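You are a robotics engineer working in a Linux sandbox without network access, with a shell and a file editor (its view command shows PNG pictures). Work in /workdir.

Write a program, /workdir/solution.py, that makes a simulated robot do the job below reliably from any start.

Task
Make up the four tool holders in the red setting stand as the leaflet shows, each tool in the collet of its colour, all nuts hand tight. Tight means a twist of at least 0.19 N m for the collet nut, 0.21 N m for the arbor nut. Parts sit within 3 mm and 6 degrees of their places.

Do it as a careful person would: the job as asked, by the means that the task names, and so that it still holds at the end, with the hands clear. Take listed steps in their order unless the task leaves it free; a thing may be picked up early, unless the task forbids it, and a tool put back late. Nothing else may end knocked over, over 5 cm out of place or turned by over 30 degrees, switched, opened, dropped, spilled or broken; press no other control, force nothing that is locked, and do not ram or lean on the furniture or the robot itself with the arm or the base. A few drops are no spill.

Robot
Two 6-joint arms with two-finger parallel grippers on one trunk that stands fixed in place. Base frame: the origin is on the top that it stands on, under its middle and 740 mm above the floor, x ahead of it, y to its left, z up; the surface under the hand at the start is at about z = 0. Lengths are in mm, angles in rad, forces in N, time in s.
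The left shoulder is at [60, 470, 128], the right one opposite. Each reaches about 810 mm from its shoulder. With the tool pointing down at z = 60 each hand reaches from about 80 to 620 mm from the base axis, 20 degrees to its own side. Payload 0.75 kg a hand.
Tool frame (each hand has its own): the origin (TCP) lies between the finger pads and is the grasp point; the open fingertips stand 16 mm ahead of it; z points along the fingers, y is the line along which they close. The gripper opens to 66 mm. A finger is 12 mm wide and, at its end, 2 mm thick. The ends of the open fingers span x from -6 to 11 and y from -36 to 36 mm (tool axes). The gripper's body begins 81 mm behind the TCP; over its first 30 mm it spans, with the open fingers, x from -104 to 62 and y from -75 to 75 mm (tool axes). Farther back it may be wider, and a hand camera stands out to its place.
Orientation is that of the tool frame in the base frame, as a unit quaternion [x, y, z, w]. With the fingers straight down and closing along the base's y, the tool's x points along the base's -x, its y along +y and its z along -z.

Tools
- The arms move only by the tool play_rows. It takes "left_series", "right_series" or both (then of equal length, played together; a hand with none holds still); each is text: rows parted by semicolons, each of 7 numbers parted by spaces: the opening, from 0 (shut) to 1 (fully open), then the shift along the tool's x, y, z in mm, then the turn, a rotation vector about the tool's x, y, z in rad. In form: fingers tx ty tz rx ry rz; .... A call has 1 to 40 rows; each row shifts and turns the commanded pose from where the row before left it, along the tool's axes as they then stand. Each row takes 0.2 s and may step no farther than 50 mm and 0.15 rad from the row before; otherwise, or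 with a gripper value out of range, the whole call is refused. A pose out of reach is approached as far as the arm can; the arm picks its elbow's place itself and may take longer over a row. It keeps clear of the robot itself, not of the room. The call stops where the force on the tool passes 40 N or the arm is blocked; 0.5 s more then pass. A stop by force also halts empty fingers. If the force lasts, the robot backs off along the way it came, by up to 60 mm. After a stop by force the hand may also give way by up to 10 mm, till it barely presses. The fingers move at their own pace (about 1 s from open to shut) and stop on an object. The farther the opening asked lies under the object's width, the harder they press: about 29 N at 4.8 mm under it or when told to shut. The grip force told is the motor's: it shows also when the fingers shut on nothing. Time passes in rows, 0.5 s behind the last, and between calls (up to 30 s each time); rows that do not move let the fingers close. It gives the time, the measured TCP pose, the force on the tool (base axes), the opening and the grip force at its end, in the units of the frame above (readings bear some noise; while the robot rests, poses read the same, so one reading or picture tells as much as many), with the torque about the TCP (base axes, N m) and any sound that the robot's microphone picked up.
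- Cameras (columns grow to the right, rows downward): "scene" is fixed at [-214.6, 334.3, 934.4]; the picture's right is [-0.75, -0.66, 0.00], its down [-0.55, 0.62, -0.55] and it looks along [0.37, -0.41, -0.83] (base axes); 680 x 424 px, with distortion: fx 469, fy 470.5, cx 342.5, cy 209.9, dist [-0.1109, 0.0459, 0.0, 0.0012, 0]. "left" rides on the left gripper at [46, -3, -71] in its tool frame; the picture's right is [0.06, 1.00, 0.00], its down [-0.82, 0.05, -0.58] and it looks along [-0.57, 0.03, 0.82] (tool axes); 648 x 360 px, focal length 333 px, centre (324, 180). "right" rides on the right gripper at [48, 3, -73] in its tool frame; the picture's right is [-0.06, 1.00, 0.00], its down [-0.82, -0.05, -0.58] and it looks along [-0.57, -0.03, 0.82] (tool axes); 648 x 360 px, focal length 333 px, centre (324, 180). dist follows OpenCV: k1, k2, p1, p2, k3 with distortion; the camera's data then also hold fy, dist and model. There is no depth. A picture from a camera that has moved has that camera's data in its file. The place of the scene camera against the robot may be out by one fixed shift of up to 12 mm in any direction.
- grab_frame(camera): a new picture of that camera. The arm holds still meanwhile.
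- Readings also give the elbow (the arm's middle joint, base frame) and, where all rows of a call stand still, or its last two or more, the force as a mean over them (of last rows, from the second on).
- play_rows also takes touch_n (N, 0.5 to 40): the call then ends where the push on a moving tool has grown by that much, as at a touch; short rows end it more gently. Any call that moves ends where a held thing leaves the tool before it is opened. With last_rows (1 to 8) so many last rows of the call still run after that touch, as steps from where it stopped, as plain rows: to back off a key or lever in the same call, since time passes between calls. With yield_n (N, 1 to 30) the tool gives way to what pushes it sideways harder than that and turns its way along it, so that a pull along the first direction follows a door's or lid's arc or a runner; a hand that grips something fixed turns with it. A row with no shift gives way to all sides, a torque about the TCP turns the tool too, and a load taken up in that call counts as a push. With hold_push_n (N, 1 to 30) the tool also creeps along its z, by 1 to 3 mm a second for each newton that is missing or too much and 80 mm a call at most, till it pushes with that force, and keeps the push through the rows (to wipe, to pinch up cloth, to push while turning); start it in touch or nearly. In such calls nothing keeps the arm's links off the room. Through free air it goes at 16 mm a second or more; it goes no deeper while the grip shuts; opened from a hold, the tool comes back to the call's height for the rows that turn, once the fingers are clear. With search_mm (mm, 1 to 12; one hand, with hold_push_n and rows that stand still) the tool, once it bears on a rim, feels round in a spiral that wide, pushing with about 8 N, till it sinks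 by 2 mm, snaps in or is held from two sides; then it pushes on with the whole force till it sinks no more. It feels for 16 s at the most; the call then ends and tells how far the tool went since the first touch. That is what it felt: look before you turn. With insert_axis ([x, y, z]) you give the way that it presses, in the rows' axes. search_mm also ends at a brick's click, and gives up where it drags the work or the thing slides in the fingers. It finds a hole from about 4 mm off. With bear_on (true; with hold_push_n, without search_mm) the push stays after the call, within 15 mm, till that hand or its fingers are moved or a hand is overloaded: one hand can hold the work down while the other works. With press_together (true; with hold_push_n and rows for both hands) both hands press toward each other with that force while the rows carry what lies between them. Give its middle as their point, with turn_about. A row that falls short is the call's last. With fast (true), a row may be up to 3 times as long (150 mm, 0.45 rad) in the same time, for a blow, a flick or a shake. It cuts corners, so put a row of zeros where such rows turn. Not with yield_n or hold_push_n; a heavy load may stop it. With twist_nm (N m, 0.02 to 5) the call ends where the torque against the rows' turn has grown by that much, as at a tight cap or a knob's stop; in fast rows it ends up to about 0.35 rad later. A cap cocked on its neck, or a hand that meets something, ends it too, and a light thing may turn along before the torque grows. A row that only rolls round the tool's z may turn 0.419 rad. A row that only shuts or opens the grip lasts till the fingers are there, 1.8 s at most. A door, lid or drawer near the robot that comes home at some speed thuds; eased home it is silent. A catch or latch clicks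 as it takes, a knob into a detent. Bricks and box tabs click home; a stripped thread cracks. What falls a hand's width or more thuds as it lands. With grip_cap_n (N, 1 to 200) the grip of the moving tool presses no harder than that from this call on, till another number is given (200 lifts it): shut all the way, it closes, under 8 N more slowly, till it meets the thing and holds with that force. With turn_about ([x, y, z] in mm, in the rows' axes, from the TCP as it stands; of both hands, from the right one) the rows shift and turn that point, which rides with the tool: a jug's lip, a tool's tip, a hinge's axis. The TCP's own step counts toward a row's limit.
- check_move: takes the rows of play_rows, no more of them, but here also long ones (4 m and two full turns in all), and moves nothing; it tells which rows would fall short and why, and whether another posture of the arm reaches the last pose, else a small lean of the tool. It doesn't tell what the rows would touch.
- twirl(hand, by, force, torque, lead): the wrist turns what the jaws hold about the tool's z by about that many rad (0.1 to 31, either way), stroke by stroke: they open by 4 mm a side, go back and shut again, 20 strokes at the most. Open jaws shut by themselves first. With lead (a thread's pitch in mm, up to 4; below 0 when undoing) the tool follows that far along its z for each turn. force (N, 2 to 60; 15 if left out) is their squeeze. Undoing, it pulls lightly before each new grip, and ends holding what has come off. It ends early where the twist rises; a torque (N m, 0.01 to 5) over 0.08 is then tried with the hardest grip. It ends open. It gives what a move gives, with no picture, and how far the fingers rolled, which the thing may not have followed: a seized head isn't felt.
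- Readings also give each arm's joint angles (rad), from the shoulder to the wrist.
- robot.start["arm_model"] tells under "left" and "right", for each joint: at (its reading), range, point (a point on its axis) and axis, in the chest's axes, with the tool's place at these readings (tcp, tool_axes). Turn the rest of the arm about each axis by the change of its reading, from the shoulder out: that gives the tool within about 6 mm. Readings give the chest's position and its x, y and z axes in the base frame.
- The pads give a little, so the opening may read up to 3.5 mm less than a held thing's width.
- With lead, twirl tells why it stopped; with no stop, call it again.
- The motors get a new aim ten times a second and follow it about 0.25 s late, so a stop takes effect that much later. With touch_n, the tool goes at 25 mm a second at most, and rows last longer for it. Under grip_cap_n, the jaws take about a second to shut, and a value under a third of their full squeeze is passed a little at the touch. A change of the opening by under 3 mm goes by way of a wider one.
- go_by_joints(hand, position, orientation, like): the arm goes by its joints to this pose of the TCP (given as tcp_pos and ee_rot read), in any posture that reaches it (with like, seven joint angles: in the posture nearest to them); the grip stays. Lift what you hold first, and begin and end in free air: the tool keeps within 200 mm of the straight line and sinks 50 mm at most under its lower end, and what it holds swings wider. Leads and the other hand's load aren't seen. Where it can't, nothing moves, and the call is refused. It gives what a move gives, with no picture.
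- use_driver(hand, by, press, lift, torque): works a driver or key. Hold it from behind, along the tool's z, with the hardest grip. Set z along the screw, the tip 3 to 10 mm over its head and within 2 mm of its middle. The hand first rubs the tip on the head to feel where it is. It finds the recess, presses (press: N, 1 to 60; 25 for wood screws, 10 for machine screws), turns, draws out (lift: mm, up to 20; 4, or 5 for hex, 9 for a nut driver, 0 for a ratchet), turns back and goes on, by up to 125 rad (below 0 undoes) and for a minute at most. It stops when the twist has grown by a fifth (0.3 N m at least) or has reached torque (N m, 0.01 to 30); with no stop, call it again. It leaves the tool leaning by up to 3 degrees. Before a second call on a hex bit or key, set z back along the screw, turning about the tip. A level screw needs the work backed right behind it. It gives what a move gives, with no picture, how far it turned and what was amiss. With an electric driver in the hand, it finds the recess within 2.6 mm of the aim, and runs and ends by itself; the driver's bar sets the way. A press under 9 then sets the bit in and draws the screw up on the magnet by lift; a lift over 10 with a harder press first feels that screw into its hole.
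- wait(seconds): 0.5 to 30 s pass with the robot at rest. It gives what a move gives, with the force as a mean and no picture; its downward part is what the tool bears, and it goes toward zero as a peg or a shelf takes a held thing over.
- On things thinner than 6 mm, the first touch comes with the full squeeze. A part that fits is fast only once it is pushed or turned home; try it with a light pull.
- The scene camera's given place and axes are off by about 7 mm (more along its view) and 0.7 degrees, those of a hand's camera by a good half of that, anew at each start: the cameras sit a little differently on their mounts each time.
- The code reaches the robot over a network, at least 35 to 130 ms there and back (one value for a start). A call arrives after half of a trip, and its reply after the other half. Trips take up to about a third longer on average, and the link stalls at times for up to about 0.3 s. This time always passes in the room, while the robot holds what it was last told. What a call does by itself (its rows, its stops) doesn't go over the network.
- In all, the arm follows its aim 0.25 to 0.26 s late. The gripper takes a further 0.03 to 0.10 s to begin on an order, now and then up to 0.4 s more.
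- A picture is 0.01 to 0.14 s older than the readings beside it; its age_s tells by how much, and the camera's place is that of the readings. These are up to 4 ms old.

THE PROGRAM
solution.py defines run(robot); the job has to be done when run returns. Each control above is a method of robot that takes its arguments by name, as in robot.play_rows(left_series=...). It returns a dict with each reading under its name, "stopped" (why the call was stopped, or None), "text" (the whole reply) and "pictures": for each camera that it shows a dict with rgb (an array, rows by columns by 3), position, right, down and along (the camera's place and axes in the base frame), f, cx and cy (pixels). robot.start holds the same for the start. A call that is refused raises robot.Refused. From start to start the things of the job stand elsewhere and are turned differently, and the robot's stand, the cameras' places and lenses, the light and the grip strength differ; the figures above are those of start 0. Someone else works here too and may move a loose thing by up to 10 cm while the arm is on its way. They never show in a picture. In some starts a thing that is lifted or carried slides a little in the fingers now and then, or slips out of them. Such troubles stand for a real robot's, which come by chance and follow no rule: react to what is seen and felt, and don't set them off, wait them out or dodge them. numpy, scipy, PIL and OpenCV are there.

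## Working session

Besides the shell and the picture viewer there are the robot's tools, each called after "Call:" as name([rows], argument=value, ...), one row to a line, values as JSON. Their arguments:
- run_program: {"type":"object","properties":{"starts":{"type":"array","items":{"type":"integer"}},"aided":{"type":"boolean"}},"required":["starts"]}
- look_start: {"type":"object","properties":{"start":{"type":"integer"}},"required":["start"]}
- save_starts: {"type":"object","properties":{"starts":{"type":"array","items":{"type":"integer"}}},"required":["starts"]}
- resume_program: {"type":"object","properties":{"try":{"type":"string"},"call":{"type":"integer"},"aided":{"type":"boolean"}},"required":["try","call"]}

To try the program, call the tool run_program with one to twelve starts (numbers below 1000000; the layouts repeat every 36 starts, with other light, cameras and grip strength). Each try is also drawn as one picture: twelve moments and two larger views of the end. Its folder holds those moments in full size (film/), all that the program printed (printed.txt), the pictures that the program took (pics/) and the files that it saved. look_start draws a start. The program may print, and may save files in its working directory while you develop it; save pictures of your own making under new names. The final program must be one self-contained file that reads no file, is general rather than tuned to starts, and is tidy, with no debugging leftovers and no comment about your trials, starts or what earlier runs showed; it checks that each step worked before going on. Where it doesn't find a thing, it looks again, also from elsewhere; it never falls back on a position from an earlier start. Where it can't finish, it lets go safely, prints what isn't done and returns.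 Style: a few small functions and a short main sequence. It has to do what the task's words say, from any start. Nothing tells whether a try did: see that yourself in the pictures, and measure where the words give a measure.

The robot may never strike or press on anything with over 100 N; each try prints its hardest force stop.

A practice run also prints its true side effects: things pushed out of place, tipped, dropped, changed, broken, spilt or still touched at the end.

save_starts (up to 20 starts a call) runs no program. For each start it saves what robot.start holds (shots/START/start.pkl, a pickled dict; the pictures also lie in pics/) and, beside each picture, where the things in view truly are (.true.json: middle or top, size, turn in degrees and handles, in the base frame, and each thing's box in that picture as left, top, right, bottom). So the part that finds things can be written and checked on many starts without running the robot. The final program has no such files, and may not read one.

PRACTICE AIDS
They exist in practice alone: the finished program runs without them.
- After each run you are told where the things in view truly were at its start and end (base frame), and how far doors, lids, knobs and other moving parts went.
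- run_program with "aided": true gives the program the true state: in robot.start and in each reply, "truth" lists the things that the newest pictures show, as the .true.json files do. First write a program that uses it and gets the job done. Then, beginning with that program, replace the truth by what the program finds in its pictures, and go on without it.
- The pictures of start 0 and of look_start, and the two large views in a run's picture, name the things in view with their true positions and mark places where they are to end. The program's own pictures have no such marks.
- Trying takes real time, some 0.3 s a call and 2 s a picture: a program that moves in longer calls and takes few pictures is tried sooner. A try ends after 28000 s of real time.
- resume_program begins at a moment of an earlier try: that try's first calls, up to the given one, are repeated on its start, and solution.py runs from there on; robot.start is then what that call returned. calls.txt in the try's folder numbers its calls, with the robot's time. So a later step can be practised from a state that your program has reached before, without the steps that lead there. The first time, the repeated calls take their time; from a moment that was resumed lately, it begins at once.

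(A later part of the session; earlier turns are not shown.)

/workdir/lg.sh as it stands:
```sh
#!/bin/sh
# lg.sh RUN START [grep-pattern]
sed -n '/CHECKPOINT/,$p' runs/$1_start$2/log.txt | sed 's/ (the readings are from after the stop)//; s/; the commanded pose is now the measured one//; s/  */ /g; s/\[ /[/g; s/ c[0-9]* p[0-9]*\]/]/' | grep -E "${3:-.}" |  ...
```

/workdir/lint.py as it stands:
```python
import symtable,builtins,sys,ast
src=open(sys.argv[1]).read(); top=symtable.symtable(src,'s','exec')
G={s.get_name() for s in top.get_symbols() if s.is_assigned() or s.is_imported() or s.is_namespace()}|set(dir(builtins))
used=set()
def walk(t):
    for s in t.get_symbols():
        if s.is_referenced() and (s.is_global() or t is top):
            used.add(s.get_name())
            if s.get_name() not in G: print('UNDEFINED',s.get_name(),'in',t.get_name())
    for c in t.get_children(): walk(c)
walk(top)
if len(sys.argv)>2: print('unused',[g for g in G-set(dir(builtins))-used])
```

Call:
run_program(starts=[21,25,28,29,30,31,32,33,34,35], aided=true)

```text
start 21: the program ran to its end; ended at 2017 s after 1931 calls; force stops 0; side effects: none; picture: runs/028_start21/film.png
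truly, at the start (base frame, mm): collet chuck middle [380.0, 17.0, 22.0], turned 21.0 degrees; yellow collet middle [576.0, -389.0, 17.0], turned 98.0 degrees; drill middle [453.0, -367.0, 56.0], turned -90.0 degrees; collet chuck middle [243.0, 427.0, 23.0], turned -107.0 degrees; blue collet middle [518.0, -435.0, 17.0], turned 58.0 degrees; reamer middle [453.0, -223.0, 58.0], turned -90.0 degrees; collet chuck middle [315.0, 237.0, 22.0], turned 9.0 degrees; end mill middle [453.0, -295.0, 50.0], turned -90.0 degrees; brush arbor middle [398.0, 444.0, 22.0], turned -1.0 degrees; spacer sleeve middle [250.0, -195.0, 32.0], turned -90.0 degrees; deburring brush middle [250.0, -265.0, 31.0], turned -90.0 degrees; brush washer middle [396.0, -341.0, 29.0], turned 140.0 degrees; collet nut middle [355.0, -219.0, 35.0], turned 169.0 degrees; collet nut middle [333.0, -295.0, 35.0], turned -90.0 degrees; collet nut middle [333.0, -367.0, 35.0], turned -90.0 degrees; arbor nut middle [250.0, -397.0, 31.0], turned -90.0 degrees
truly, at the end (base frame, mm): collet chuck middle [295.0, -13.0, 77.0], turned 89.0 degrees; yellow collet middle [295.0, 157.0, 135.0], turned 46.0 degrees; drill middle [295.0, 157.0, 166.0], turned 163.0 degrees; collet chuck middle [295.0, 72.0, 77.0], turned 89.0 degrees; blue collet middle [295.0, 72.0, 135.0], turned 71.0 degrees; reamer middle [295.0, 72.0, 168.0], turned -50.0 degrees; collet chuck middle [295.0, 157.0, 77.0], turned 89.0 degrees; end mill middle [295.0, -13.0, 160.0], turned -3.0 degrees; brush arbor middle [295.0, -98.0, 91.0], turned 89.0 degrees; spacer sleeve middle [295.0, -98.0, 126.0], turned -91.0 degrees; deburring brush middle [295.0, -98.0, 141.0], turned -99.0 degrees; brush washer middle [295.0, -98.0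, 152.0], turned 139.0 degrees; collet nut middle [295.0, -13.0, 142.0], turned -146.0 degrees; collet nut middle [295.0, 157.0, 142.0], turned -175.0 degrees; collet nut middle [295.0, 72.0, 142.0], turned -168.0 degrees; arbor nut middle [295.0, -98.0, 164.0], turned 101.0 degrees
Starting over: the right arm was stopped on its way
Starting over: the right arm was stopped on its way
Starting over: the right arm was stopped on its way
Starting over: the right arm was stopped on its way
All four holders are made up.

start 25: the program ran to its end; ended at 1754 s after 1763 calls; force stops 1, the hardest at 40 N; side effects: none; picture: runs/028_start25/film.png
truly, at the start (base frame, mm): collet chuck middle [447.0, 191.0, 22.0], turned 94.0 degrees; yellow collet middle [310.0, -179.0, 11.0], turned 172.0 degrees; drill middle [457.0, -394.0, 56.0], turned -84.0 degrees; collet chuck middle [167.0, 338.0, 22.0], turned 63.0 degrees; blue collet middle [522.0, -216.0, 17.0], turned 109.0 degrees; reamer middle [443.0, -251.0, 58.0], turned -84.0 degrees; collet chuck middle [365.0, 57.0, 22.0], turned 67.0 degrees; green collet middle [143.0, 7.0, 17.0], turned -75.0 degrees; brush arbor middle [202.0, 81.0, 23.0], turned -17.0 degrees; spacer sleeve middle [342.0, -336.0, 32.0], turned 95.0 degrees; deburring brush middle [245.0, -312.0, 31.0], turned -84.0 degrees; brush washer middle [252.0, -385.0, 29.0], turned -84.0 degrees; collet nut middle [323.0, -262.0, 35.0], turned -84.0 degrees; collet nut middle [403.0, -422.0, 35.0], turned 87.0 degrees; collet nut middle [325.0, -429.0, 35.0], turned -137.0 degrees; arbor nut middle [258.0, -444.0, 31.0], turned -84.0 degrees
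truly, at the end (base frame, mm): collet chuck middle [295.0, -13.0, 77.0], turned 89.0 degrees; yellow collet middle [295.0, 157.0, 135.0], turned -106.0 degrees; drill middle [295.0, 157.0, 166.0], turned -135.0 degrees; collet chuck middle [295.0, 158.0, 77.0], turned 89.0 degrees; blue collet middle [295.0, 72.0, 135.0], turned 56.0 degrees; reamer middle [295.0, 72.0, 168.0], turned -42.0 degrees; collet chuck middle [295.0, 73.0, 77.0], turned -91.0 degrees; green collet middle [295.0, -12.0, 135.0], turned -61.0 degrees; end mill middle [295.0, -12.0, 160.0], turned -50.0 degrees; brush arbor middle [295.0, -98.0, 91.0], turned -91.0 degrees; spacer sleeve middle [295.0, -98.0, 126.0], turned 131.0 degrees; deburring brush middle [295.0, -98.0, 141.0], turned -72.0 degrees; brush washer middle [295.0, -98.0, 152.0], turned -75.0 degrees; collet nut middle [295.0, 73.0, 142.0], turned 151.0 degrees; collet nut middle [295.0, 158.0, 142.0], turned 24.0 degrees; collet nut middle [295.0, -13.0, 142.0], turned 80.0 degrees
Starting over: the chuck cannot be given as it is held
Putting down: there is no place for the chuck
Starting over: the right arm was stopped on its way
Starting over: the drill has slipped out
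Starting over: the drill was not where it had been
All four holders are made up.

start 28: the program ran to its end; ended at 1798 s after 1798 calls; force stops 22, the hardest at 70 N; side effects: none; picture: runs/028_start28/film.png
truly, at the start (base frame, mm): collet chuck middle [162.0, 57.0, 22.0], turned -96.0 degrees; yellow collet middle [131.0, -125.0, 17.0], turned 175.0 degrees; drill middle [449.0, -490.0, 56.0], turned -89.0 degrees; collet chuck middle [337.0, 75.0, 20.0], turned -155.0 degrees; reamer middle [447.0, -346.0, 58.0], turned -89.0 degrees; collet chuck middle [175.0, 227.0, 22.0], turned 106.0 degrees; end mill middle [448.0, -418.0, 50.0], turned -89.0 degrees; brush arbor middle [376.0, 184.0, 22.0], turned -99.0 degrees; spacer sleeve middle [244.0, -321.0, 32.0], turned -89.0 degrees; deburring brush middle [245.0, -391.0, 31.0], turned -89.0 degrees; brush washer middle [246.0, -464.0, 29.0], turned -89.0 degrees; collet nut middle [327.0, -348.0, 35.0], turned -89.0 degrees; collet nut middle [328.0, -420.0, 35.0], turned -89.0 degrees; collet nut middle [343.0, -505.0, 35.0], turned -65.0 degrees; arbor nut middle [247.0, -523.0, 31.0], turned -89.0 degrees; collet board middle [340.0, -420.0, 12.0], turned -89.0 degrees
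truly, at the end (base frame, mm): collet chuck middle [245.0, 57.0, 77.0], turned -90.0 degrees; yellow collet middle [246.0, 57.0, 135.0], turned 180.0 degrees; drill middle [479.0, -477.0, 56.0], turned -84.0 degrees; collet chuck middle [245.0, -112.0, 77.0], turned -90.0 degrees; blue collet middle [246.0, -28.0, 135.0], turned -116.0 degrees; reamer middle [465.0, -333.0, 58.0], turned -84.0 degrees; collet chuck middle [245.0, -27.0, 77.0], turned -90.0 degrees; green collet middle [248.0, -565.0, 11.0], turned 40.0 degrees; end mill middle [472.0, -405.0, 50.0], turned -84.0 degrees; brush arbor middle [245.0, -198.0, 91.0], turned 91.0 degrees; spacer sleeve middle [260.0, -326.0, 32.0], turned -84.0 degrees; deburring brush middle [267.0, -396.0, 31.0], turned -84.0 degrees; brush washer middle [275.0, -468.0, 29.0], turned -84.0 degrees; collet nut middle [345.0, -346.0, 35.0], turned -84.0 degrees; collet nut middle [353.0, -417.0, 35.0], turned -84.0 degrees; collet nut middle [374.0, -500.0, 35.0], turned -60.0 degrees
Starting over: the blue collet has slipped out
Starting over: the right hand was stopped
Starting over: the right hand was stopped
Starting over: the right hand was stopped
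Starting over: the right hand was stopped
Starting over: the right hand was stopped
Starting over: the right hand was stopped
Starting over: the right hand was stopped
Starting over: the right hand was stopped
Starting over: the right hand was stopped
Starting over: the right hand was stopped
Starting over: the right hand was stopped
Starting over: the right hand was stopped
Starting over: the right hand was stopped
Starting over: the right hand was stopped
Starting over: the right hand was stopped
Starting over: the right hand was stopped
Starting over: the right hand was stopped
Starting over: the right hand was stopped
Starting over: the right hand was stopped
Starting over: the right hand was stopped
Starting over: the right hand was stopped
Starting over: the right hand was stopped
Not done: green collet at T6, drill at T4, reamer at T5, end mill at T6, collet nut at T4, collet nut at T5, collet nut at T6, spacer at T7, brush at T7, washer at T7, arbor nut at T7

start 29: the program ran to its end; ended at 1409 s after 1350 calls; force stops 0; side effects: none; picture: runs/028_start29/film.png
truly, at the start (base frame, mm): collet chuck middle [387.0, 278.0, 22.0], turned -140.0 degrees; yellow collet middle [383.0, -179.0, 17.0], turned 36.0 degrees; drill middle [453.0, -467.0, 56.0], turned -90.0 degrees; collet chuck middle [240.0, 328.0, 73.0], turned -85.0 degrees; blue collet middle [370.0, -558.0, 17.0], turned 134.0 degrees; reamer middle [453.0, -323.0, 58.0], turned -90.0 degrees; collet chuck middle [96.0, 330.0, 22.0], turned -161.0 degrees; green collet middle [400.0, -56.0, 17.0], turned 169.0 degrees; end mill middle [453.0, -395.0, 50.0], turned -90.0 degrees; brush arbor middle [144.0, 237.0, 22.0], turned 101.0 degrees; spacer sleeve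 middle [230.0, -299.0, 32.0], turned -9.0 degrees; deburring brush middle [250.0, -365.0, 31.0], turned -90.0 degrees; brush washer middle [250.0, -438.0, 29.0], turned -90.0 degrees; collet nut middle [333.0, -323.0, 35.0], turned -90.0 degrees; collet nut middle [339.0, -467.0, 35.0], turned 100.0 degrees; collet nut middle [402.0, -371.0, 35.0], turned -74.0 degrees
truly, at the end (base frame, mm): collet chuck middle [295.0, -28.0, 77.0], turned -91.0 degrees; yellow collet middle [295.0, 58.0, 135.0], turned -69.0 degrees; drill middle [295.0, 58.0, 166.0], turned -27.0 degrees; collet chuck middle [295.0, -112.0, 77.0], turned -91.0 degrees; blue collet middle [295.0, -28.0, 135.0], turned -155.0 degrees; reamer middle [295.0, -28.0, 168.0], turned -82.0 degrees; collet chuck middle [295.0, 57.0, 77.0], turned -91.0 degrees; green collet middle [295.0, -112.0, 135.0], turned -164.0 degrees; end mill middle [295.0, -112.0, 160.0], turned -45.0 degrees; brush arbor middle [295.0, -197.0, 91.0], turned 89.0 degrees; deburring brush middle [295.0, -197.0, 141.0], turned -69.0 degrees; brush washer middle [295.0, -197.0, 152.0], turned -79.0 degrees; collet nut middle [295.0, -28.0, 142.0], turned 99.0 degrees; collet nut middle [295.0, 57.0, 142.0], turned -57.0 degrees; collet nut middle [295.0, -112.0, 142.0], turned 96.0 degrees; arbor nut middle [295.0, -197.0, 164.0], turned 120.0 degrees
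Starting over: the left hand was stopped
All four holders are made up.

start 30: the program ran to its end; ended at 2040 s after 2327 calls; force stops 0; side effects: none; picture: runs/028_start30/film.png
truly, at the start (base frame, mm): collet chuck middle [104.0, 92.0, 23.0], turned 13.0 degrees; yellow collet middle [186.0, -232.0, 17.0], turned 156.0 degrees; collet chuck middle [207.0, 141.0, 22.0], turned 31.0 degrees; blue collet middle [217.0, -569.0, 17.0], turned 76.0 degrees; reamer middle [453.0, -323.0, 58.0], turned -90.0 degrees; collet chuck middle [185.0, 46.0, 22.0], turned 61.0 degrees; green collet middle [561.0, -441.0, 17.0], turned -175.0 degrees; end mill middle [453.0, -395.0, 50.0], turned -90.0 degrees; brush arbor middle [173.0, 299.0, 22.0], turned 102.0 degrees; spacer sleeve middle [250.0, -295.0, 32.0], turned -90.0 degrees; deburring brush middle [237.0, -356.0, 31.0], turned 7.0 degrees; brush washer middle [250.0, -438.0, 29.0], turned -90.0 degrees; collet nut middle [332.0, -302.0, 35.0], turned 162.0 degrees; collet nut middle [333.0, -395.0, 35.0], turned -90.0 degrees; collet nut middle [376.0, -461.0, 35.0], turned -55.0 degrees; arbor nut middle [250.0, -497.0, 31.0], turned -90.0 degrees
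truly, at the end (base frame, mm): collet chuck middle [295.0, 58.0, 77.0], turned -91.0 degrees; yellow collet middle [295.0, 58.0, 135.0], turned -171.0 degrees; drill middle [295.0, 58.0, 166.0], turned -68.0 degrees; collet chuck middle [295.0, -27.0, 77.0], turned 89.0 degrees; reamer middle [295.0, -27.0, 168.0], turned -111.0 degrees; collet chuck middle [295.0, -112.0, 77.0], turned -90.0 degrees; green collet middle [295.0, -112.0, 135.0], turned -126.0 degrees; end mill middle [295.0, -112.0, 160.0], turned -100.0 degrees; brush arbor middle [295.0, -198.0, 91.0], turned 91.0 degrees; spacer sleeve middle [250.0, -295.0, 32.0], turned -90.0 degrees; deburring brush middle [237.0, -356.0, 31.0], turned 7.0 degrees; brush washer middle [250.0, -438.0, 29.0], turned -90.0 degrees; collet nut middle [295.0, -27.0, 142.0], turned -73.0 degrees; collet nut middle [121.0, -2.0, 22.0], turned 135.0 degrees; collet nut middle [295.0, 58.0, 142.0], turned 141.0 degrees; arbor nut middle [250.0, -497.0, 31.0], turned -90.0 degrees
Starting over: the left arm was stopped on its way
Starting over: the right arm was stopped on its way
Starting over: the right arm was stopped on its way
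Starting over: the right arm was stopped on its way
Not done: collet nut at T6, spacer at T7, brush at T7, washer at T7, arbor nut at T7

start 31: the program ran to its end; ended at 515 s after 624 calls; force stops 0; side effects: none; picture: runs/028_start31/film.png
truly, at the start (base frame, mm): collet chuck middle [370.0, 443.0, 22.0], turned -158.0 degrees; yellow collet middle [536.0, -159.0, 17.0], turned -43.0 degrees; drill middle [453.0, -417.0, 56.0], turned -90.0 degrees; collet chuck middle [382.0, 345.0, 22.0], turned 5.0 degrees; blue collet middle [500.0, -489.0, 17.0], turned -50.0 degrees; reamer middle [453.0, -273.0, 58.0], turned -90.0 degrees; collet chuck middle [193.0, 157.0, 22.0], turned 70.0 degrees; end mill middle [453.0, -345.0, 50.0], turned -90.0 degrees; brush arbor middle [445.0, 124.0, 22.0], turned -97.0 degrees; spacer sleeve middle [250.0, -245.0, 32.0], turned -90.0 degrees; deburring brush middle [266.0, -308.0, 31.0], turned -78.0 degrees; brush washer middle [312.0, -423.0, 29.0], turned -119.0 degrees; collet nut middle [333.0, -273.0, 35.0], turned -90.0 degrees; collet nut middle [333.0, -345.0, 35.0], turned -90.0 degrees; collet nut middle [395.0, -397.0, 35.0], turned -163.0 degrees; arbor nut middle [250.0, -447.0, 31.0], turned -90.0 degrees
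truly, at the end (base frame, mm): collet chuck middle [370.0, 443.0, 22.0], turned -158.0 degrees; yellow collet middle [536.0, -159.0, 17.0], turned -43.0 degrees; drill middle [453.0, -417.0, 56.0], turned -90.0 degrees; collet chuck middle [382.0, 345.0, 22.0], turned 5.0 degrees; blue collet middle [500.0, -489.0, 17.0], turned -50.0 degrees; reamer middle [453.0, -273.0, 58.0], turned -90.0 degrees; collet chuck middle [193.0, 157.0, 22.0], turned 70.0 degrees; green collet middle [93.0, -356.0, 17.0], turned 48.0 degrees; end mill middle [453.0, -345.0, 50.0], turned -90.0 degrees; brush arbor middle [296.0, 23.0, 99.0], turned -149.0 degrees; spacer sleeve middle [250.0, -245.0, 32.0], turned -90.0 degrees; deburring brush middle [266.0, -308.0, 31.0], turned -78.0 degrees; brush washer middle [312.0, -423.0, 29.0], turned -119.0 degrees; collet nut middle [333.0, -273.0, 35.0], turned -90.0 degrees; collet nut middle [333.0, -345.0, 35.0], turned -90.0 degrees; collet nut middle [395.0, -397.0, 35.0], turned -163.0 degrees
Starting over: the arbor does not show from above
Starting over: the arbor does not show from above
Starting over: the arbor does not show from above
Starting over: the arbor does not show from above
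Starting over: the arbor does not show from above
Starting over: the arbor does not show from above
Starting over: the arbor does not show from above
Starting over: the arbor does not show from above
Starting over: the arbor does not show from above
Starting over: the arbor does not show from above
Starting over: the arbor does not show from above
Starting over: the arbor does not show from above
Starting over: the arbor does not show from above
Starting over: the arbor does not show from above
Starting over: the arbor does not show from above
Starting over: the arbor does not show from above
Starting over: the arbor does not show from above
Starting over: the arbor does not show from above
Starting over: the arbor does not show from above
Starting over: the arbor does not show from above
Starting over: the arbor does not show from above
Starting over: the arbor does not show from above
Starting over: the arbor does not show from above
Starting over: the arbor does not show from above
Not done: arbor at T7, chuck at T6, chuck at T5, chuck at T4, yellow collet at T4, blue collet at T5, green collet at T6, drill at T4, reamer at T5, end mill at T6, collet nut at T4, collet nut at T5, collet nut at T6, spacer at T7, brush at T7, washer at T7, arbor nut at T7

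start 32: the program ran to its end; ended at 1581 s after 1516 calls; force stops 0; side effects: none; picture: runs/028_start32/film.png
truly, at the start (base frame, mm): collet chuck middle [96.0, 233.0, 23.0], turned 163.0 degrees; yellow collet middle [179.0, 23.0, 17.0], turned -1.0 degrees; drill middle [350.0, -337.0, 56.0], turned -104.0 degrees; collet chuck middle [396.0, 201.0, 22.0], turned -151.0 degrees; blue collet middle [458.0, -86.0, 17.0], turned -177.0 degrees; reamer middle [386.0, -198.0, 58.0], turned -104.0 degrees; collet chuck middle [414.0, 299.0, 22.0], turned -156.0 degrees; green collet middle [524.0, -168.0, 17.0], turned -78.0 degrees; end mill middle [368.0, -267.0, 50.0], turned -104.0 degrees; brush arbor middle [406.0, 586.0, 22.0], turned 116.0 degrees; spacer sleeve middle [196.0, -120.0, 32.0], turned -104.0 degrees; deburring brush middle [178.0, -188.0, 31.0], turned -104.0 degrees; brush washer middle [160.0, -259.0, 29.0], turned -104.0 degrees; collet nut middle [289.0, -147.0, 35.0], turned 27.0 degrees; collet nut middle [264.0, -237.0, 35.0], turned 110.0 degrees; arbor nut middle [146.0, -316.0, 31.0], turned -104.0 degrees
truly, at the end (base frame, mm): collet chuck middle [295.0, 87.0, 77.0], turned 89.0 degrees; drill middle [295.0, 258.0, 166.0], turned -51.0 degrees; collet chuck middle [295.0, 258.0, 77.0], turned -91.0 degrees; blue collet middle [295.0, 173.0, 135.0], turned 12.0 degrees; reamer middle [295.0, 173.0, 168.0], turned 132.0 degrees; collet chuck middle [295.0, 173.0, 77.0], turned 89.0 degrees; green collet middle [295.0, 87.0, 135.0], turned -56.0 degrees; end mill middle [295.0, 87.0, 160.0], turned -70.0 degrees; brush arbor middle [295.0, 2.0, 91.0], turned -91.0 degrees; spacer sleeve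 middle [295.0, 2.0, 126.0], turned -115.0 degrees; deburring brush middle [295.0, 2.0, 141.0], turned -105.0 degrees; brush washer middle [295.0, 2.0, 152.0], turned -105.0 degrees; collet nut middle [295.0, 87.0, 142.0], turned -132.0 degrees; collet nut middle [295.0, 173.0, 142.0], turned -44.0 degrees; collet nut middle [295.0, 258.0, 142.0], turned 118.0 degrees; arbor nut middle [295.0, 2.0, 164.0], turned 49.0 degrees
All four holders are made up.

start 33: the program ran to its end; ended at 1452 s after 1454 calls; force stops 0; side effects: none; picture: runs/028_start33/film.png
truly, at the start (base frame, mm): collet chuck middle [286.0, 456.0, 22.0], turned 178.0 degrees; yellow collet middle [404.0, -63.0, 17.0], turned -6.0 degrees; drill middle [418.0, -360.0, 56.0], turned -90.0 degrees; collet chuck middle [273.0, 347.0, 22.0], turned 151.0 degrees; blue collet middle [305.0, -505.0, 17.0], turned -143.0 degrees; reamer middle [418.0, -216.0, 58.0], turned -90.0 degrees; collet chuck middle [164.0, 216.0, 20.0], turned -41.0 degrees; green collet middle [529.0, -383.0, 17.0], turned 121.0 degrees; end mill middle [418.0, -288.0, 50.0], turned -90.0 degrees; brush arbor middle [371.0, 198.0, 22.0], turned 33.0 degrees; spacer sleeve middle [215.0, -188.0, 32.0], turned -90.0 degrees; deburring brush middle [215.0, -258.0, 31.0], turned -90.0 degrees; brush washer middle [215.0, -331.0, 29.0], turned -90.0 degrees; collet nut middle [298.0, -216.0, 35.0], turned -90.0 degrees; collet nut middle [352.0, -286.0, 35.0], turned 75.0 degrees; collet nut middle [298.0, -360.0, 35.0], turned -90.0 degrees
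truly, at the end (base frame, mm): collet chuck middle [295.0, 157.0, 77.0], turned -91.0 degrees; drill middle [295.0, 157.0, 166.0], turned -177.0 degrees; collet chuck middle [295.0, 72.0, 77.0], turned -91.0 degrees; blue collet middle [294.0, 72.0, 135.0], turned -62.0 degrees; reamer middle [295.0, 72.0, 168.0], turned -65.0 degrees; collet chuck middle [295.0, -13.0, 77.0], turned 89.0 degrees; end mill middle [296.0, -13.0, 160.0], turned -53.0 degrees; brush arbor middle [295.0, -97.0, 91.0], turned -91.0 degrees; spacer sleeve middle [295.0, -97.0, 126.0], turned -90.0 degrees; deburring brush middle [295.0, -97.0, 141.0], turned -84.0 degrees; brush washer middle [295.0, -97.0, 152.0], turned -78.0 degrees; collet nut middle [295.0, 157.0, 142.0], turned -173.0 degrees; collet nut middle [295.0, -13.0, 142.0], turned -91.0 degrees; collet nut middle [295.0, 72.0, 142.0], turned 165.0 degrees; arbor nut middle [295.0, -97.0, 164.0], turned 101.0 degrees; holder carrier middle [406.0, 394.0, 40.0], turned -60.0 degrees
Starting over: the fingers missed the spacer
All four holders are made up.

start 34: the program ran to its end; ended at 1562 s after 1546 calls; force stops 0; side effects: none; picture: runs/028_start34/film.png
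truly, at the start (base frame, mm): collet chuck middle [436.0, 141.0, 22.0], turned -30.0 degrees; yellow collet middle [131.0, 70.0, 17.0], turned -30.0 degrees; drill middle [448.0, -273.0, 56.0], turned -89.0 degrees; collet chuck middle [442.0, 308.0, 22.0], turned 126.0 degrees; blue collet middle [68.0, -347.0, 17.0], turned -23.0 degrees; reamer middle [446.0, -129.0, 58.0], turned -89.0 degrees; collet chuck middle [167.0, 67.0, 22.0], turned 105.0 degrees; green collet middle [140.0, 22.0, 17.0], turned 27.0 degrees; end mill middle [447.0, -201.0, 50.0], turned -89.0 degrees; brush arbor middle [395.0, 228.0, 22.0], turned 172.0 degrees; spacer sleeve middle [243.0, -103.0, 32.0], turned -89.0 degrees; deburring brush middle [244.0, -173.0, 31.0], turned -89.0 degrees; brush washer middle [245.0, -246.0, 29.0], turned -89.0 degrees; collet nut middle [326.0, -130.0, 35.0], turned -89.0 degrees; collet nut middle [327.0, -202.0, 35.0], turned -89.0 degrees; collet nut middle [358.0, -267.0, 35.0], turned 180.0 degrees
truly, at the end (base frame, mm): collet chuck middle [295.0, 173.0, 77.0], turned 89.0 degrees; yellow collet middle [295.0, 258.0, 135.0], turned 35.0 degrees; drill middle [295.0, 258.0, 166.0], turned -23.0 degrees; collet chuck middle [295.0, 87.0, 77.0], turned 89.0 degrees; blue collet middle [295.0, 173.0, 135.0], turned 132.0 degrees; reamer middle [295.0, 173.0, 168.0], turned 14.0 degrees; collet chuck middle [295.0, 258.0, 77.0], turned -91.0 degrees; green collet middle [295.0, 87.0, 135.0], turned 1.0 degrees; end mill middle [295.0, 86.0, 160.0], turned 24.0 degrees; brush arbor middle [295.0, 2.0, 91.0], turned 89.0 degrees; spacer sleeve middle [295.0, 2.0, 126.0], turned -152.0 degrees; deburring brush middle [295.0, 2.0, 141.0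], turned -100.0 degrees; brush washer middle [295.0, 2.0, 152.0], turned -84.0 degrees; collet nut middle [295.0, 87.0, 142.0], turned 110.0 degrees; collet nut middle [295.0, 173.0, 142.0], turned 140.0 degrees; collet nut middle [295.0, 258.0, 142.0], turned 83.0 degrees
Starting over: the chuck was not where it had been
Starting over: the right arm was stopped on its way
Starting over: the right arm was stopped on its way
All four holders are made up.

start 35: the program ran to its end; ended at 1747 s after 1689 calls; force stops 0; side effects: none; picture: runs/028_start35/film.png
truly, at the start (base frame, mm): collet chuck middle [369.0, 64.0, 23.0], turned 12.0 degrees; yellow collet middle [409.0, 53.0, 17.0], turned 48.0 degrees; drill middle [304.0, -341.0, 56.0], turned -107.0 degrees; collet chuck middle [250.0, 582.0, 22.0], turned -176.0 degrees; blue collet middle [656.0, -202.0, 17.0], turned 72.0 degrees; reamer middle [346.0, -203.0, 58.0], turned -107.0 degrees; collet chuck middle [432.0, 190.0, 22.0], turned -79.0 degrees; green collet middle [335.0, -371.0, 17.0], turned -106.0 degrees; end mill middle [325.0, -272.0, 50.0], turned -107.0 degrees; brush arbor middle [384.0, 343.0, 23.0], turned -122.0 degrees; spacer sleeve middle [160.0, -117.0, 32.0], turned -107.0 degrees; deburring brush middle [139.0, -184.0, 31.0], turned -107.0 degrees; brush washer middle [118.0, -253.0, 29.0], turned -107.0 degrees; collet nut middle [231.0, -168.0, 35.0], turned -107.0 degrees; collet nut middle [210.0, -237.0, 35.0], turned -107.0 degrees; collet nut middle [189.0, -305.0, 35.0], turned -107.0 degrees
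truly, at the end (base frame, mm): collet chuck middle [295.0, 257.0, 77.0], turned -91.0 degrees; drill middle [295.0, 258.0, 166.0], turned 128.0 degrees; collet chuck middle [295.0, 88.0, 77.0], turned -91.0 degrees; blue collet middle [295.0, 173.0, 135.0], turned 88.0 degrees; reamer middle [295.0, 173.0, 168.0], turned 143.0 degrees; collet chuck middle [295.0, 173.0, 77.0], turned 90.0 degrees; green collet middle [294.0, 88.0, 135.0], turned 149.0 degrees; end mill middle [294.0, 88.0, 160.0], turned 86.0 degrees; brush arbor middle [295.0, 2.0, 91.0], turned -91.0 degrees; spacer sleeve middle [295.0, 2.0, 126.0], turned -124.0 degrees; deburring brush middle [295.0, 2.0, 141.0], turned -124.0 degrees; brush washer middle [295.0, 2.0, 152.0], turned -123.0 degrees; collet nut middle [295.0, 257.0, 142.0], turned 73.0 degrees; collet nut middle [295.0, 173.0, 142.0], turned 41.0 degrees; collet nut middle [295.0, 88.0, 142.0], turned 40.0 degrees; arbor nut middle [295.0, 2.0, 164.0], turned 39.0 degrees
Starting over: the chuck cannot be given as it is held
All four holders are made up.
```

```bash
cd /workdir; ./lg.sh 028 28 "SHOVE|CALL|TROUBLE|found|TRUE green|settle" 230 | awk '/SHOVE/{f=1} f' | head -24; echo; ./lg.sh 028 31 "" 200 | grep -v "\] fit " | awk '/PLAN/{f=1} f' | head -34
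```

```text
[722.3] SHOVE green collet right cost 5.3 [49.9 -20.67 0. ] tool [173.89 -554.88 18.1 ] [0. 0.64 -0.76]
[730.1] settle 1 [0.79 0.29 -0.07]
[735.9] TRUE green collet [250.0, -556.0, 11.0] yaw 59.0 tilt 82 [-7.0, 29.0]
[743.9] found green collet 0.53 [242.07 -557.55 11.98] [1. -0.01 0.08]
[748.6] TRUE green collet [250.0, -556.0, 11.0] yaw 59.0 tilt 82 [-7.0, 29.0]
[748.6] SHOVE green collet right cost 96.8 [38.19 -38.19 0. ] tool [219.6 -544.77 18.1 ] [0. 0.64 -0.76]
[755.6] CALL play_rows [] stopped stopped in row 7 (right hand): the force on the tool passed its limit at 70 N | F[0.6, -1.1, 4.7] T[0.03, -0.01, -0.01] gap 0.3
[755.6] TROUBLE the right hand was stopped
[776.5] found green collet 0.45 [241.32 -556.89 12.11] [1. -0.02 0.05]
[781.7] TRUE green collet [250.0, -556.0, 11.0] yaw 59.0 tilt 82 [-7.0, 29.0]
[781.7] SHOVE green collet right cost 96.8 [38.19 -38.19 0. ] tool [224.58 -550.63 18.35] [0. 0.64 -0.76]
[790.0] CALL play_rows [] stopped stopped in row 7 (right hand): the force on the tool passed its limit at 62 N | F[-1.4, -2.6, 5.5] T[0.02, 0.02, 0.03] gap 0.6
[790.0] TROUBLE the right hand was stopped
[803.6] found green collet 0.53 [242.09 -557.75 12.37] [1. -0.01 0.09]
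[808.5] TRUE green collet [250.0, -556.0, 11.0] yaw 59.0 tilt 82 [-7.0, 29.0]
[808.5] SHOVE green collet right cost 97.3 [38.19 -38.19 0. ] tool [214.38 -539.41 18.14] [0. 0.64 -0.76]
[821.2] CALL play_rows [] stopped stopped in row 7 (right hand): the force on the tool passed its limit at 59 N | F[-1.3, -0.3, 5.1] T[0.09, 0.0, 0.01] gap 0.0
[821.2] TROUBLE the right hand was stopped
[836.1] found green collet 0.46 [241.3 -558.18 12.84] [1. 0.04 0.03]
[841.5] TRUE green collet [250.0, -556.0, 11.0] yaw 59.0 tilt 82 [-7.0, 29.0]
[841.5] SHOVE green collet right cost 97.3 [38.19 -38.19 0. ] tool [214.66 -540.48 18.4 ] [0. 0.64 -0.76]
[848.5] CALL play_rows [] stopped stopped in row 7 (right hand): the force on the tool passed its limit at 62 N | F[-2.4, 0.4, 3.9] T[0.11, -0.08, -0.04] gap 6.7
[848.5] TROUBLE the right hand was stopped
[869.1] found green collet 0.48 [241.12 -557.27 12.57] [1. -0.01 0.05]

[227.4] PLAN arbor cost 16.5 take 7.4 from [443.54 124.5 22.35] to [292.43 24.01 99. ] [0. 0. 1.]
[234.5] look arbor pic [39] match 0.51 [-2.32 -0.4 0.53] at [440.42 117.51 22.92] [0.12 0.99 -0.01]
[234.5] look arbor pic [38, 39] match 0.30 [-0.07 0.03 0.08] at [442.66 117.93 22.46] [0.12 0.99 -0. ]
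[236.6] settle 2 [-0.31 0.42 -1.43]
[238.9] settle 2 [-0.13 0.83 -0.22]
[240.8] gripped arbor left h 10 tilt -60 gap 45.1
[242.6] load arbor pic 40 share 0.64 gap 45.1 [-0.02 0.03 -0.21 -1.34 -0.42 -0.41]
[242.6] believed [446.77 121.51 81.42] tilt 90.8
[242.6] TRUE brush arbor [450.0, 122.0, 79.0] yaw -108.0 tilt 91 [57.0, 102.0]
[251.4] load arbor pic 41 share 0.65 gap 45.1 [-0.01 -0.15 -0.02 -0.03 0. 0.08]
[251.4] believed [292.21 24.64 176.87] tilt 0.5
[251.4] TRUE brush arbor [297.0, 24.0, 177.0] yaw -149.0 tilt 1 [100.0, 255.0]
[251.4] target share 0.40 [-1.16 -1.04 0.11]
[252.7] settle 1 [0.31 -0.74 2.25]
[254.1] settle 1 [0.67 -0.82 1.47]
[254.1] load arbor pic 42 share 0.68 gap 45.1 [-0.02 0.01 -0.03 0. -0. -0. ]
[254.1] believed [291.84 22.5 147.24] tilt 0.2
[254.1] TRUE brush arbor [296.0, 22.0, 148.0] yaw -150.0 tilt 1 [70.0, 225.0]
[257.1] settle 2 [0.89 -1.12 0.49]
[257.1] put at [-0.17 -2.11 0.54]
[257.1] TRUE brush arbor [296.0, 21.0, 106.0] yaw -149.0 tilt 0 [29.0, 184.0]
[258.8] let go [0.87 -2.21 2.37]
[269.7] look arbor pic [43] match 0.46 [0.71 1.13 1.68] at [293.15 25.13 92.68] [-0. 0. 1.]
[269.7] TRUE brush arbor [296.0, 23.0, 99.0] yaw -149.0 tilt 0 [22.0, 176.0]
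[269.7] PLAN arbor cost 1.8 take 1.1 from [293.14 25.15 99.33] to [292.65 -145.99 99. ] [0. 0. 1.]
[274.0] look arbor pic [44] match 0.00 [-0.19 0.51 -2. ] at [292.96 25.67 90.69] [-0. -0. 1.]
[275.4] look arbor pic [45] match 0.50 [0.2 0.9 -1.54] at [293.32 26. 91.15] [0. 0.01 1. ]
[275.4] TRUE brush arbor [296.0, 23.0, 99.0] yaw -149.0 tilt 0 [22.0, 176.0]
[275.4] TROUBLE the arbor does not show from above
[281.9] look arbor pic [46] match 0.49 [-0.53 0.05 -1.34] at [292.8 26.06 89.81] [0. 0.01 1. ]
[281.9] TRUE brush arbor [296.0, 23.0, 99.0] yaw -149.0 tilt 0 [22.0, 176.0]
[281.9] PLAN arbor cost 1.8 take 1.2 from [292.82 26.1 96.46] to [292.65 -145.99 99. ] [0. 0. 1.]
[283.9] look arbor pic [47] match 0.00 [0.38 0.06 -0.16] at [293.16 26.15 89.65] [0.01 0. 1. ]
[285.2] look arbor pic [48] match 0.49 [0.75 -0.44 1.77] at [293.57 25.66 91.58] [0. -0. 1.]
```

```bash
cd /workdir; ./lg.sh 028 30 "INJECT|SHOVE|TROUBLE|found|PLAN|SEARCH|gripped|TRUE collet nut" 170 | awk '/INJECTED DROP collet nut/{f=1} f' | grep -v TRUE | sed -n '1,40p'
```

```text
[949.5] INJECTED DROP collet nut [335.67 -312.83 456.34]
[951.8] TROUBLE the right arm was stopped on its way
[956.1] SEARCH collet nut
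[967.6] found collet nut 0.53 [440.83 -278.37 34.1 ] [0. 0. -1.]
[975.4] PLAN collet nut cost 3.0 take 0.0 from [375.27 -459.8 34.65] to [170. 0. 0.] [0. 0. 1.]
[986.6] gripped collet nut right h 20 tilt 0 gap 42.2
[1020.3] PLAN collet nut cost 0.0 take 0.0 from [172.22 -1.95 10.43] to [294.51 59.12 137. ] [0. 0. 1.]
[1027.6] gripped collet nut left h 20 tilt 0 gap 42.1
[1059.8] gripped collet nut left h 20 tilt 0 gap 41.6
[1075.4] gripped collet nut left h 20 tilt 0 gap 41.3
[1090.0] gripped collet nut left h 20 tilt 0 gap 42.2
[1105.6] gripped collet nut left h 20 tilt 0 gap 41.9
[1117.8] gripped collet nut left h 20 tilt 0 gap 41.2
[1137.2] PLAN collet nut cost 0.2 take 0.1 from [332.97 -299.92 34.34] to [294.48 -25.88 137. ] [0. 0. 1.]
[1145.4] gripped collet nut right h 20 tilt 0 gap 42.4
[1179.8] gripped collet nut right h 20 tilt 0 gap 41.0
[1195.8] gripped collet nut right h 20 tilt 0 gap 42.3
[1212.0] gripped collet nut right h 20 tilt 0 gap 41.6
[1227.4] gripped collet nut right h 20 tilt 0 gap 41.6
[1241.2] gripped collet nut right h 20 tilt 0 gap 42.0
[1262.5] PLAN collet nut cost 81.6 take 9.4 from [440.85 -278.65 34.32] to [127.64 7.64 21.25] [-0.71 -0.71 0. ]
[1271.6] gripped collet nut right h 8 tilt -125 gap 41.4
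[1297.1] PLAN collet nut cost 81.8 take 9.4 from [117.02 2.82 21.43] to [127.64 7.64 21.25] [-0.71 -0.71 0. ]
[1316.7] gripped collet nut left h 8 tilt -125 gap 41.8
[1339.8] PLAN collet nut cost 81.8 take 9.7 from [121.76 -1.11 21.71] to [127.64 7.64 21.25] [-0.71 -0.71 0. ]
[1349.3] gripped collet nut right h 8 tilt -125 gap 41.0
[1364.9] PLAN collet nut cost 81.3 take 9.2 from [119.48 0.39 21.21] to [127.64 7.64 21.25] [-0.71 -0.71 0. ]
[1377.5] gripped collet nut right h 8 tilt -125 gap 41.0
[1390.8] PLAN collet nut cost 81.3 take 9.2 from [120.24 -0.38 21.51] to [127.64 7.64 21.25] [-0.71 -0.71 0. ]
[1402.3] gripped collet nut right h 8 tilt -125 gap 41.0
[1420.6] PLAN collet nut cost 81.3 take 9.2 from [117.6 -0.68 21.9 ] to [127.64 7.64 21.25] [-0.71 -0.71 0. ]
[1427.8] gripped collet nut right h 8 tilt -125 gap 41.1
[1446.5] PLAN collet nut cost 81.3 take 9.2 from [118.03 -1.2 21.65] to [127.64 7.64 21.25] [-0.71 -0.71 0. ]
[1454.1] gripped collet nut right h 8 tilt -125 gap 41.1
[1468.6] PLAN collet nut cost 81.3 take 9.2 from [119.98 1.9 20.75] to [127.64 7.64 21.25] [-0.71 -0.71 0. ]
[1478.4] gripped collet nut right h 8 tilt -125 gap 40.9
[1494.8] PLAN collet nut cost 81.3 take 9.2 from [120.47 -0.34 21.77] to [127.64 7.64 21.25] [-0.71 -0.71 0. ]
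[1503.0] gripped collet nut right h 8 tilt -125 gap 40.9
[1521.1] PLAN collet nut cost 81.8 take 9.7 from [119.89 0.15 20.92] to [127.64 7.64 21.25] [-0.71 -0.71 0. ]
[1529.2] gripped collet nut right h 8 tilt -125 gap 41.1
```

```bash
cd /workdir && wc -l src/*.py && ls runs | tail -15 && cat build.sh && cat ed.py
```

```text
   104 src/a_geometry.py
   239 src/b_solids.py
   224 src/c_vision.py
   226 src/d_arm.py
   186 src/e_room.py
   290 src/f_cell.py
    95 src/g_find.py
   262 src/h_parts.py
   221 src/i_plan.py
   537 src/j_work.py
  2384 total
027_start25
027_start26
027_start27
027_start28
027_start29
028_start21
028_start25
028_start28
028_start29
028_start30
028_start31
028_start32
028_start33
028_start34
028_start35
#!/bin/sh
cd /workdir; cat src/[a-z]_*.py > lib.py; cat lib.py dev/hooks.py "$@" > solution.py; python lint.py solution.py
def sub(f,a,b,n=1):
    f=f if '/' in f else __import__('glob').glob('src/%s_*.py'%f)[0]
    s=open(f).read(); assert a in s,(f,a); open(f,'w').write(s.replace(a,b,n))
def between(f,a,b,new):
    """replaces from the start of a up to (not including) b"""
    f=f if '/' in f else __import__('glob').glob('src/%s_*.py'%f)[0]
    s=open(f).read(); i=s.index(a); j=len(s) if b is None else s.index(b,i+1); open(f,'w').write(s[:i]+new+s[j:])
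```

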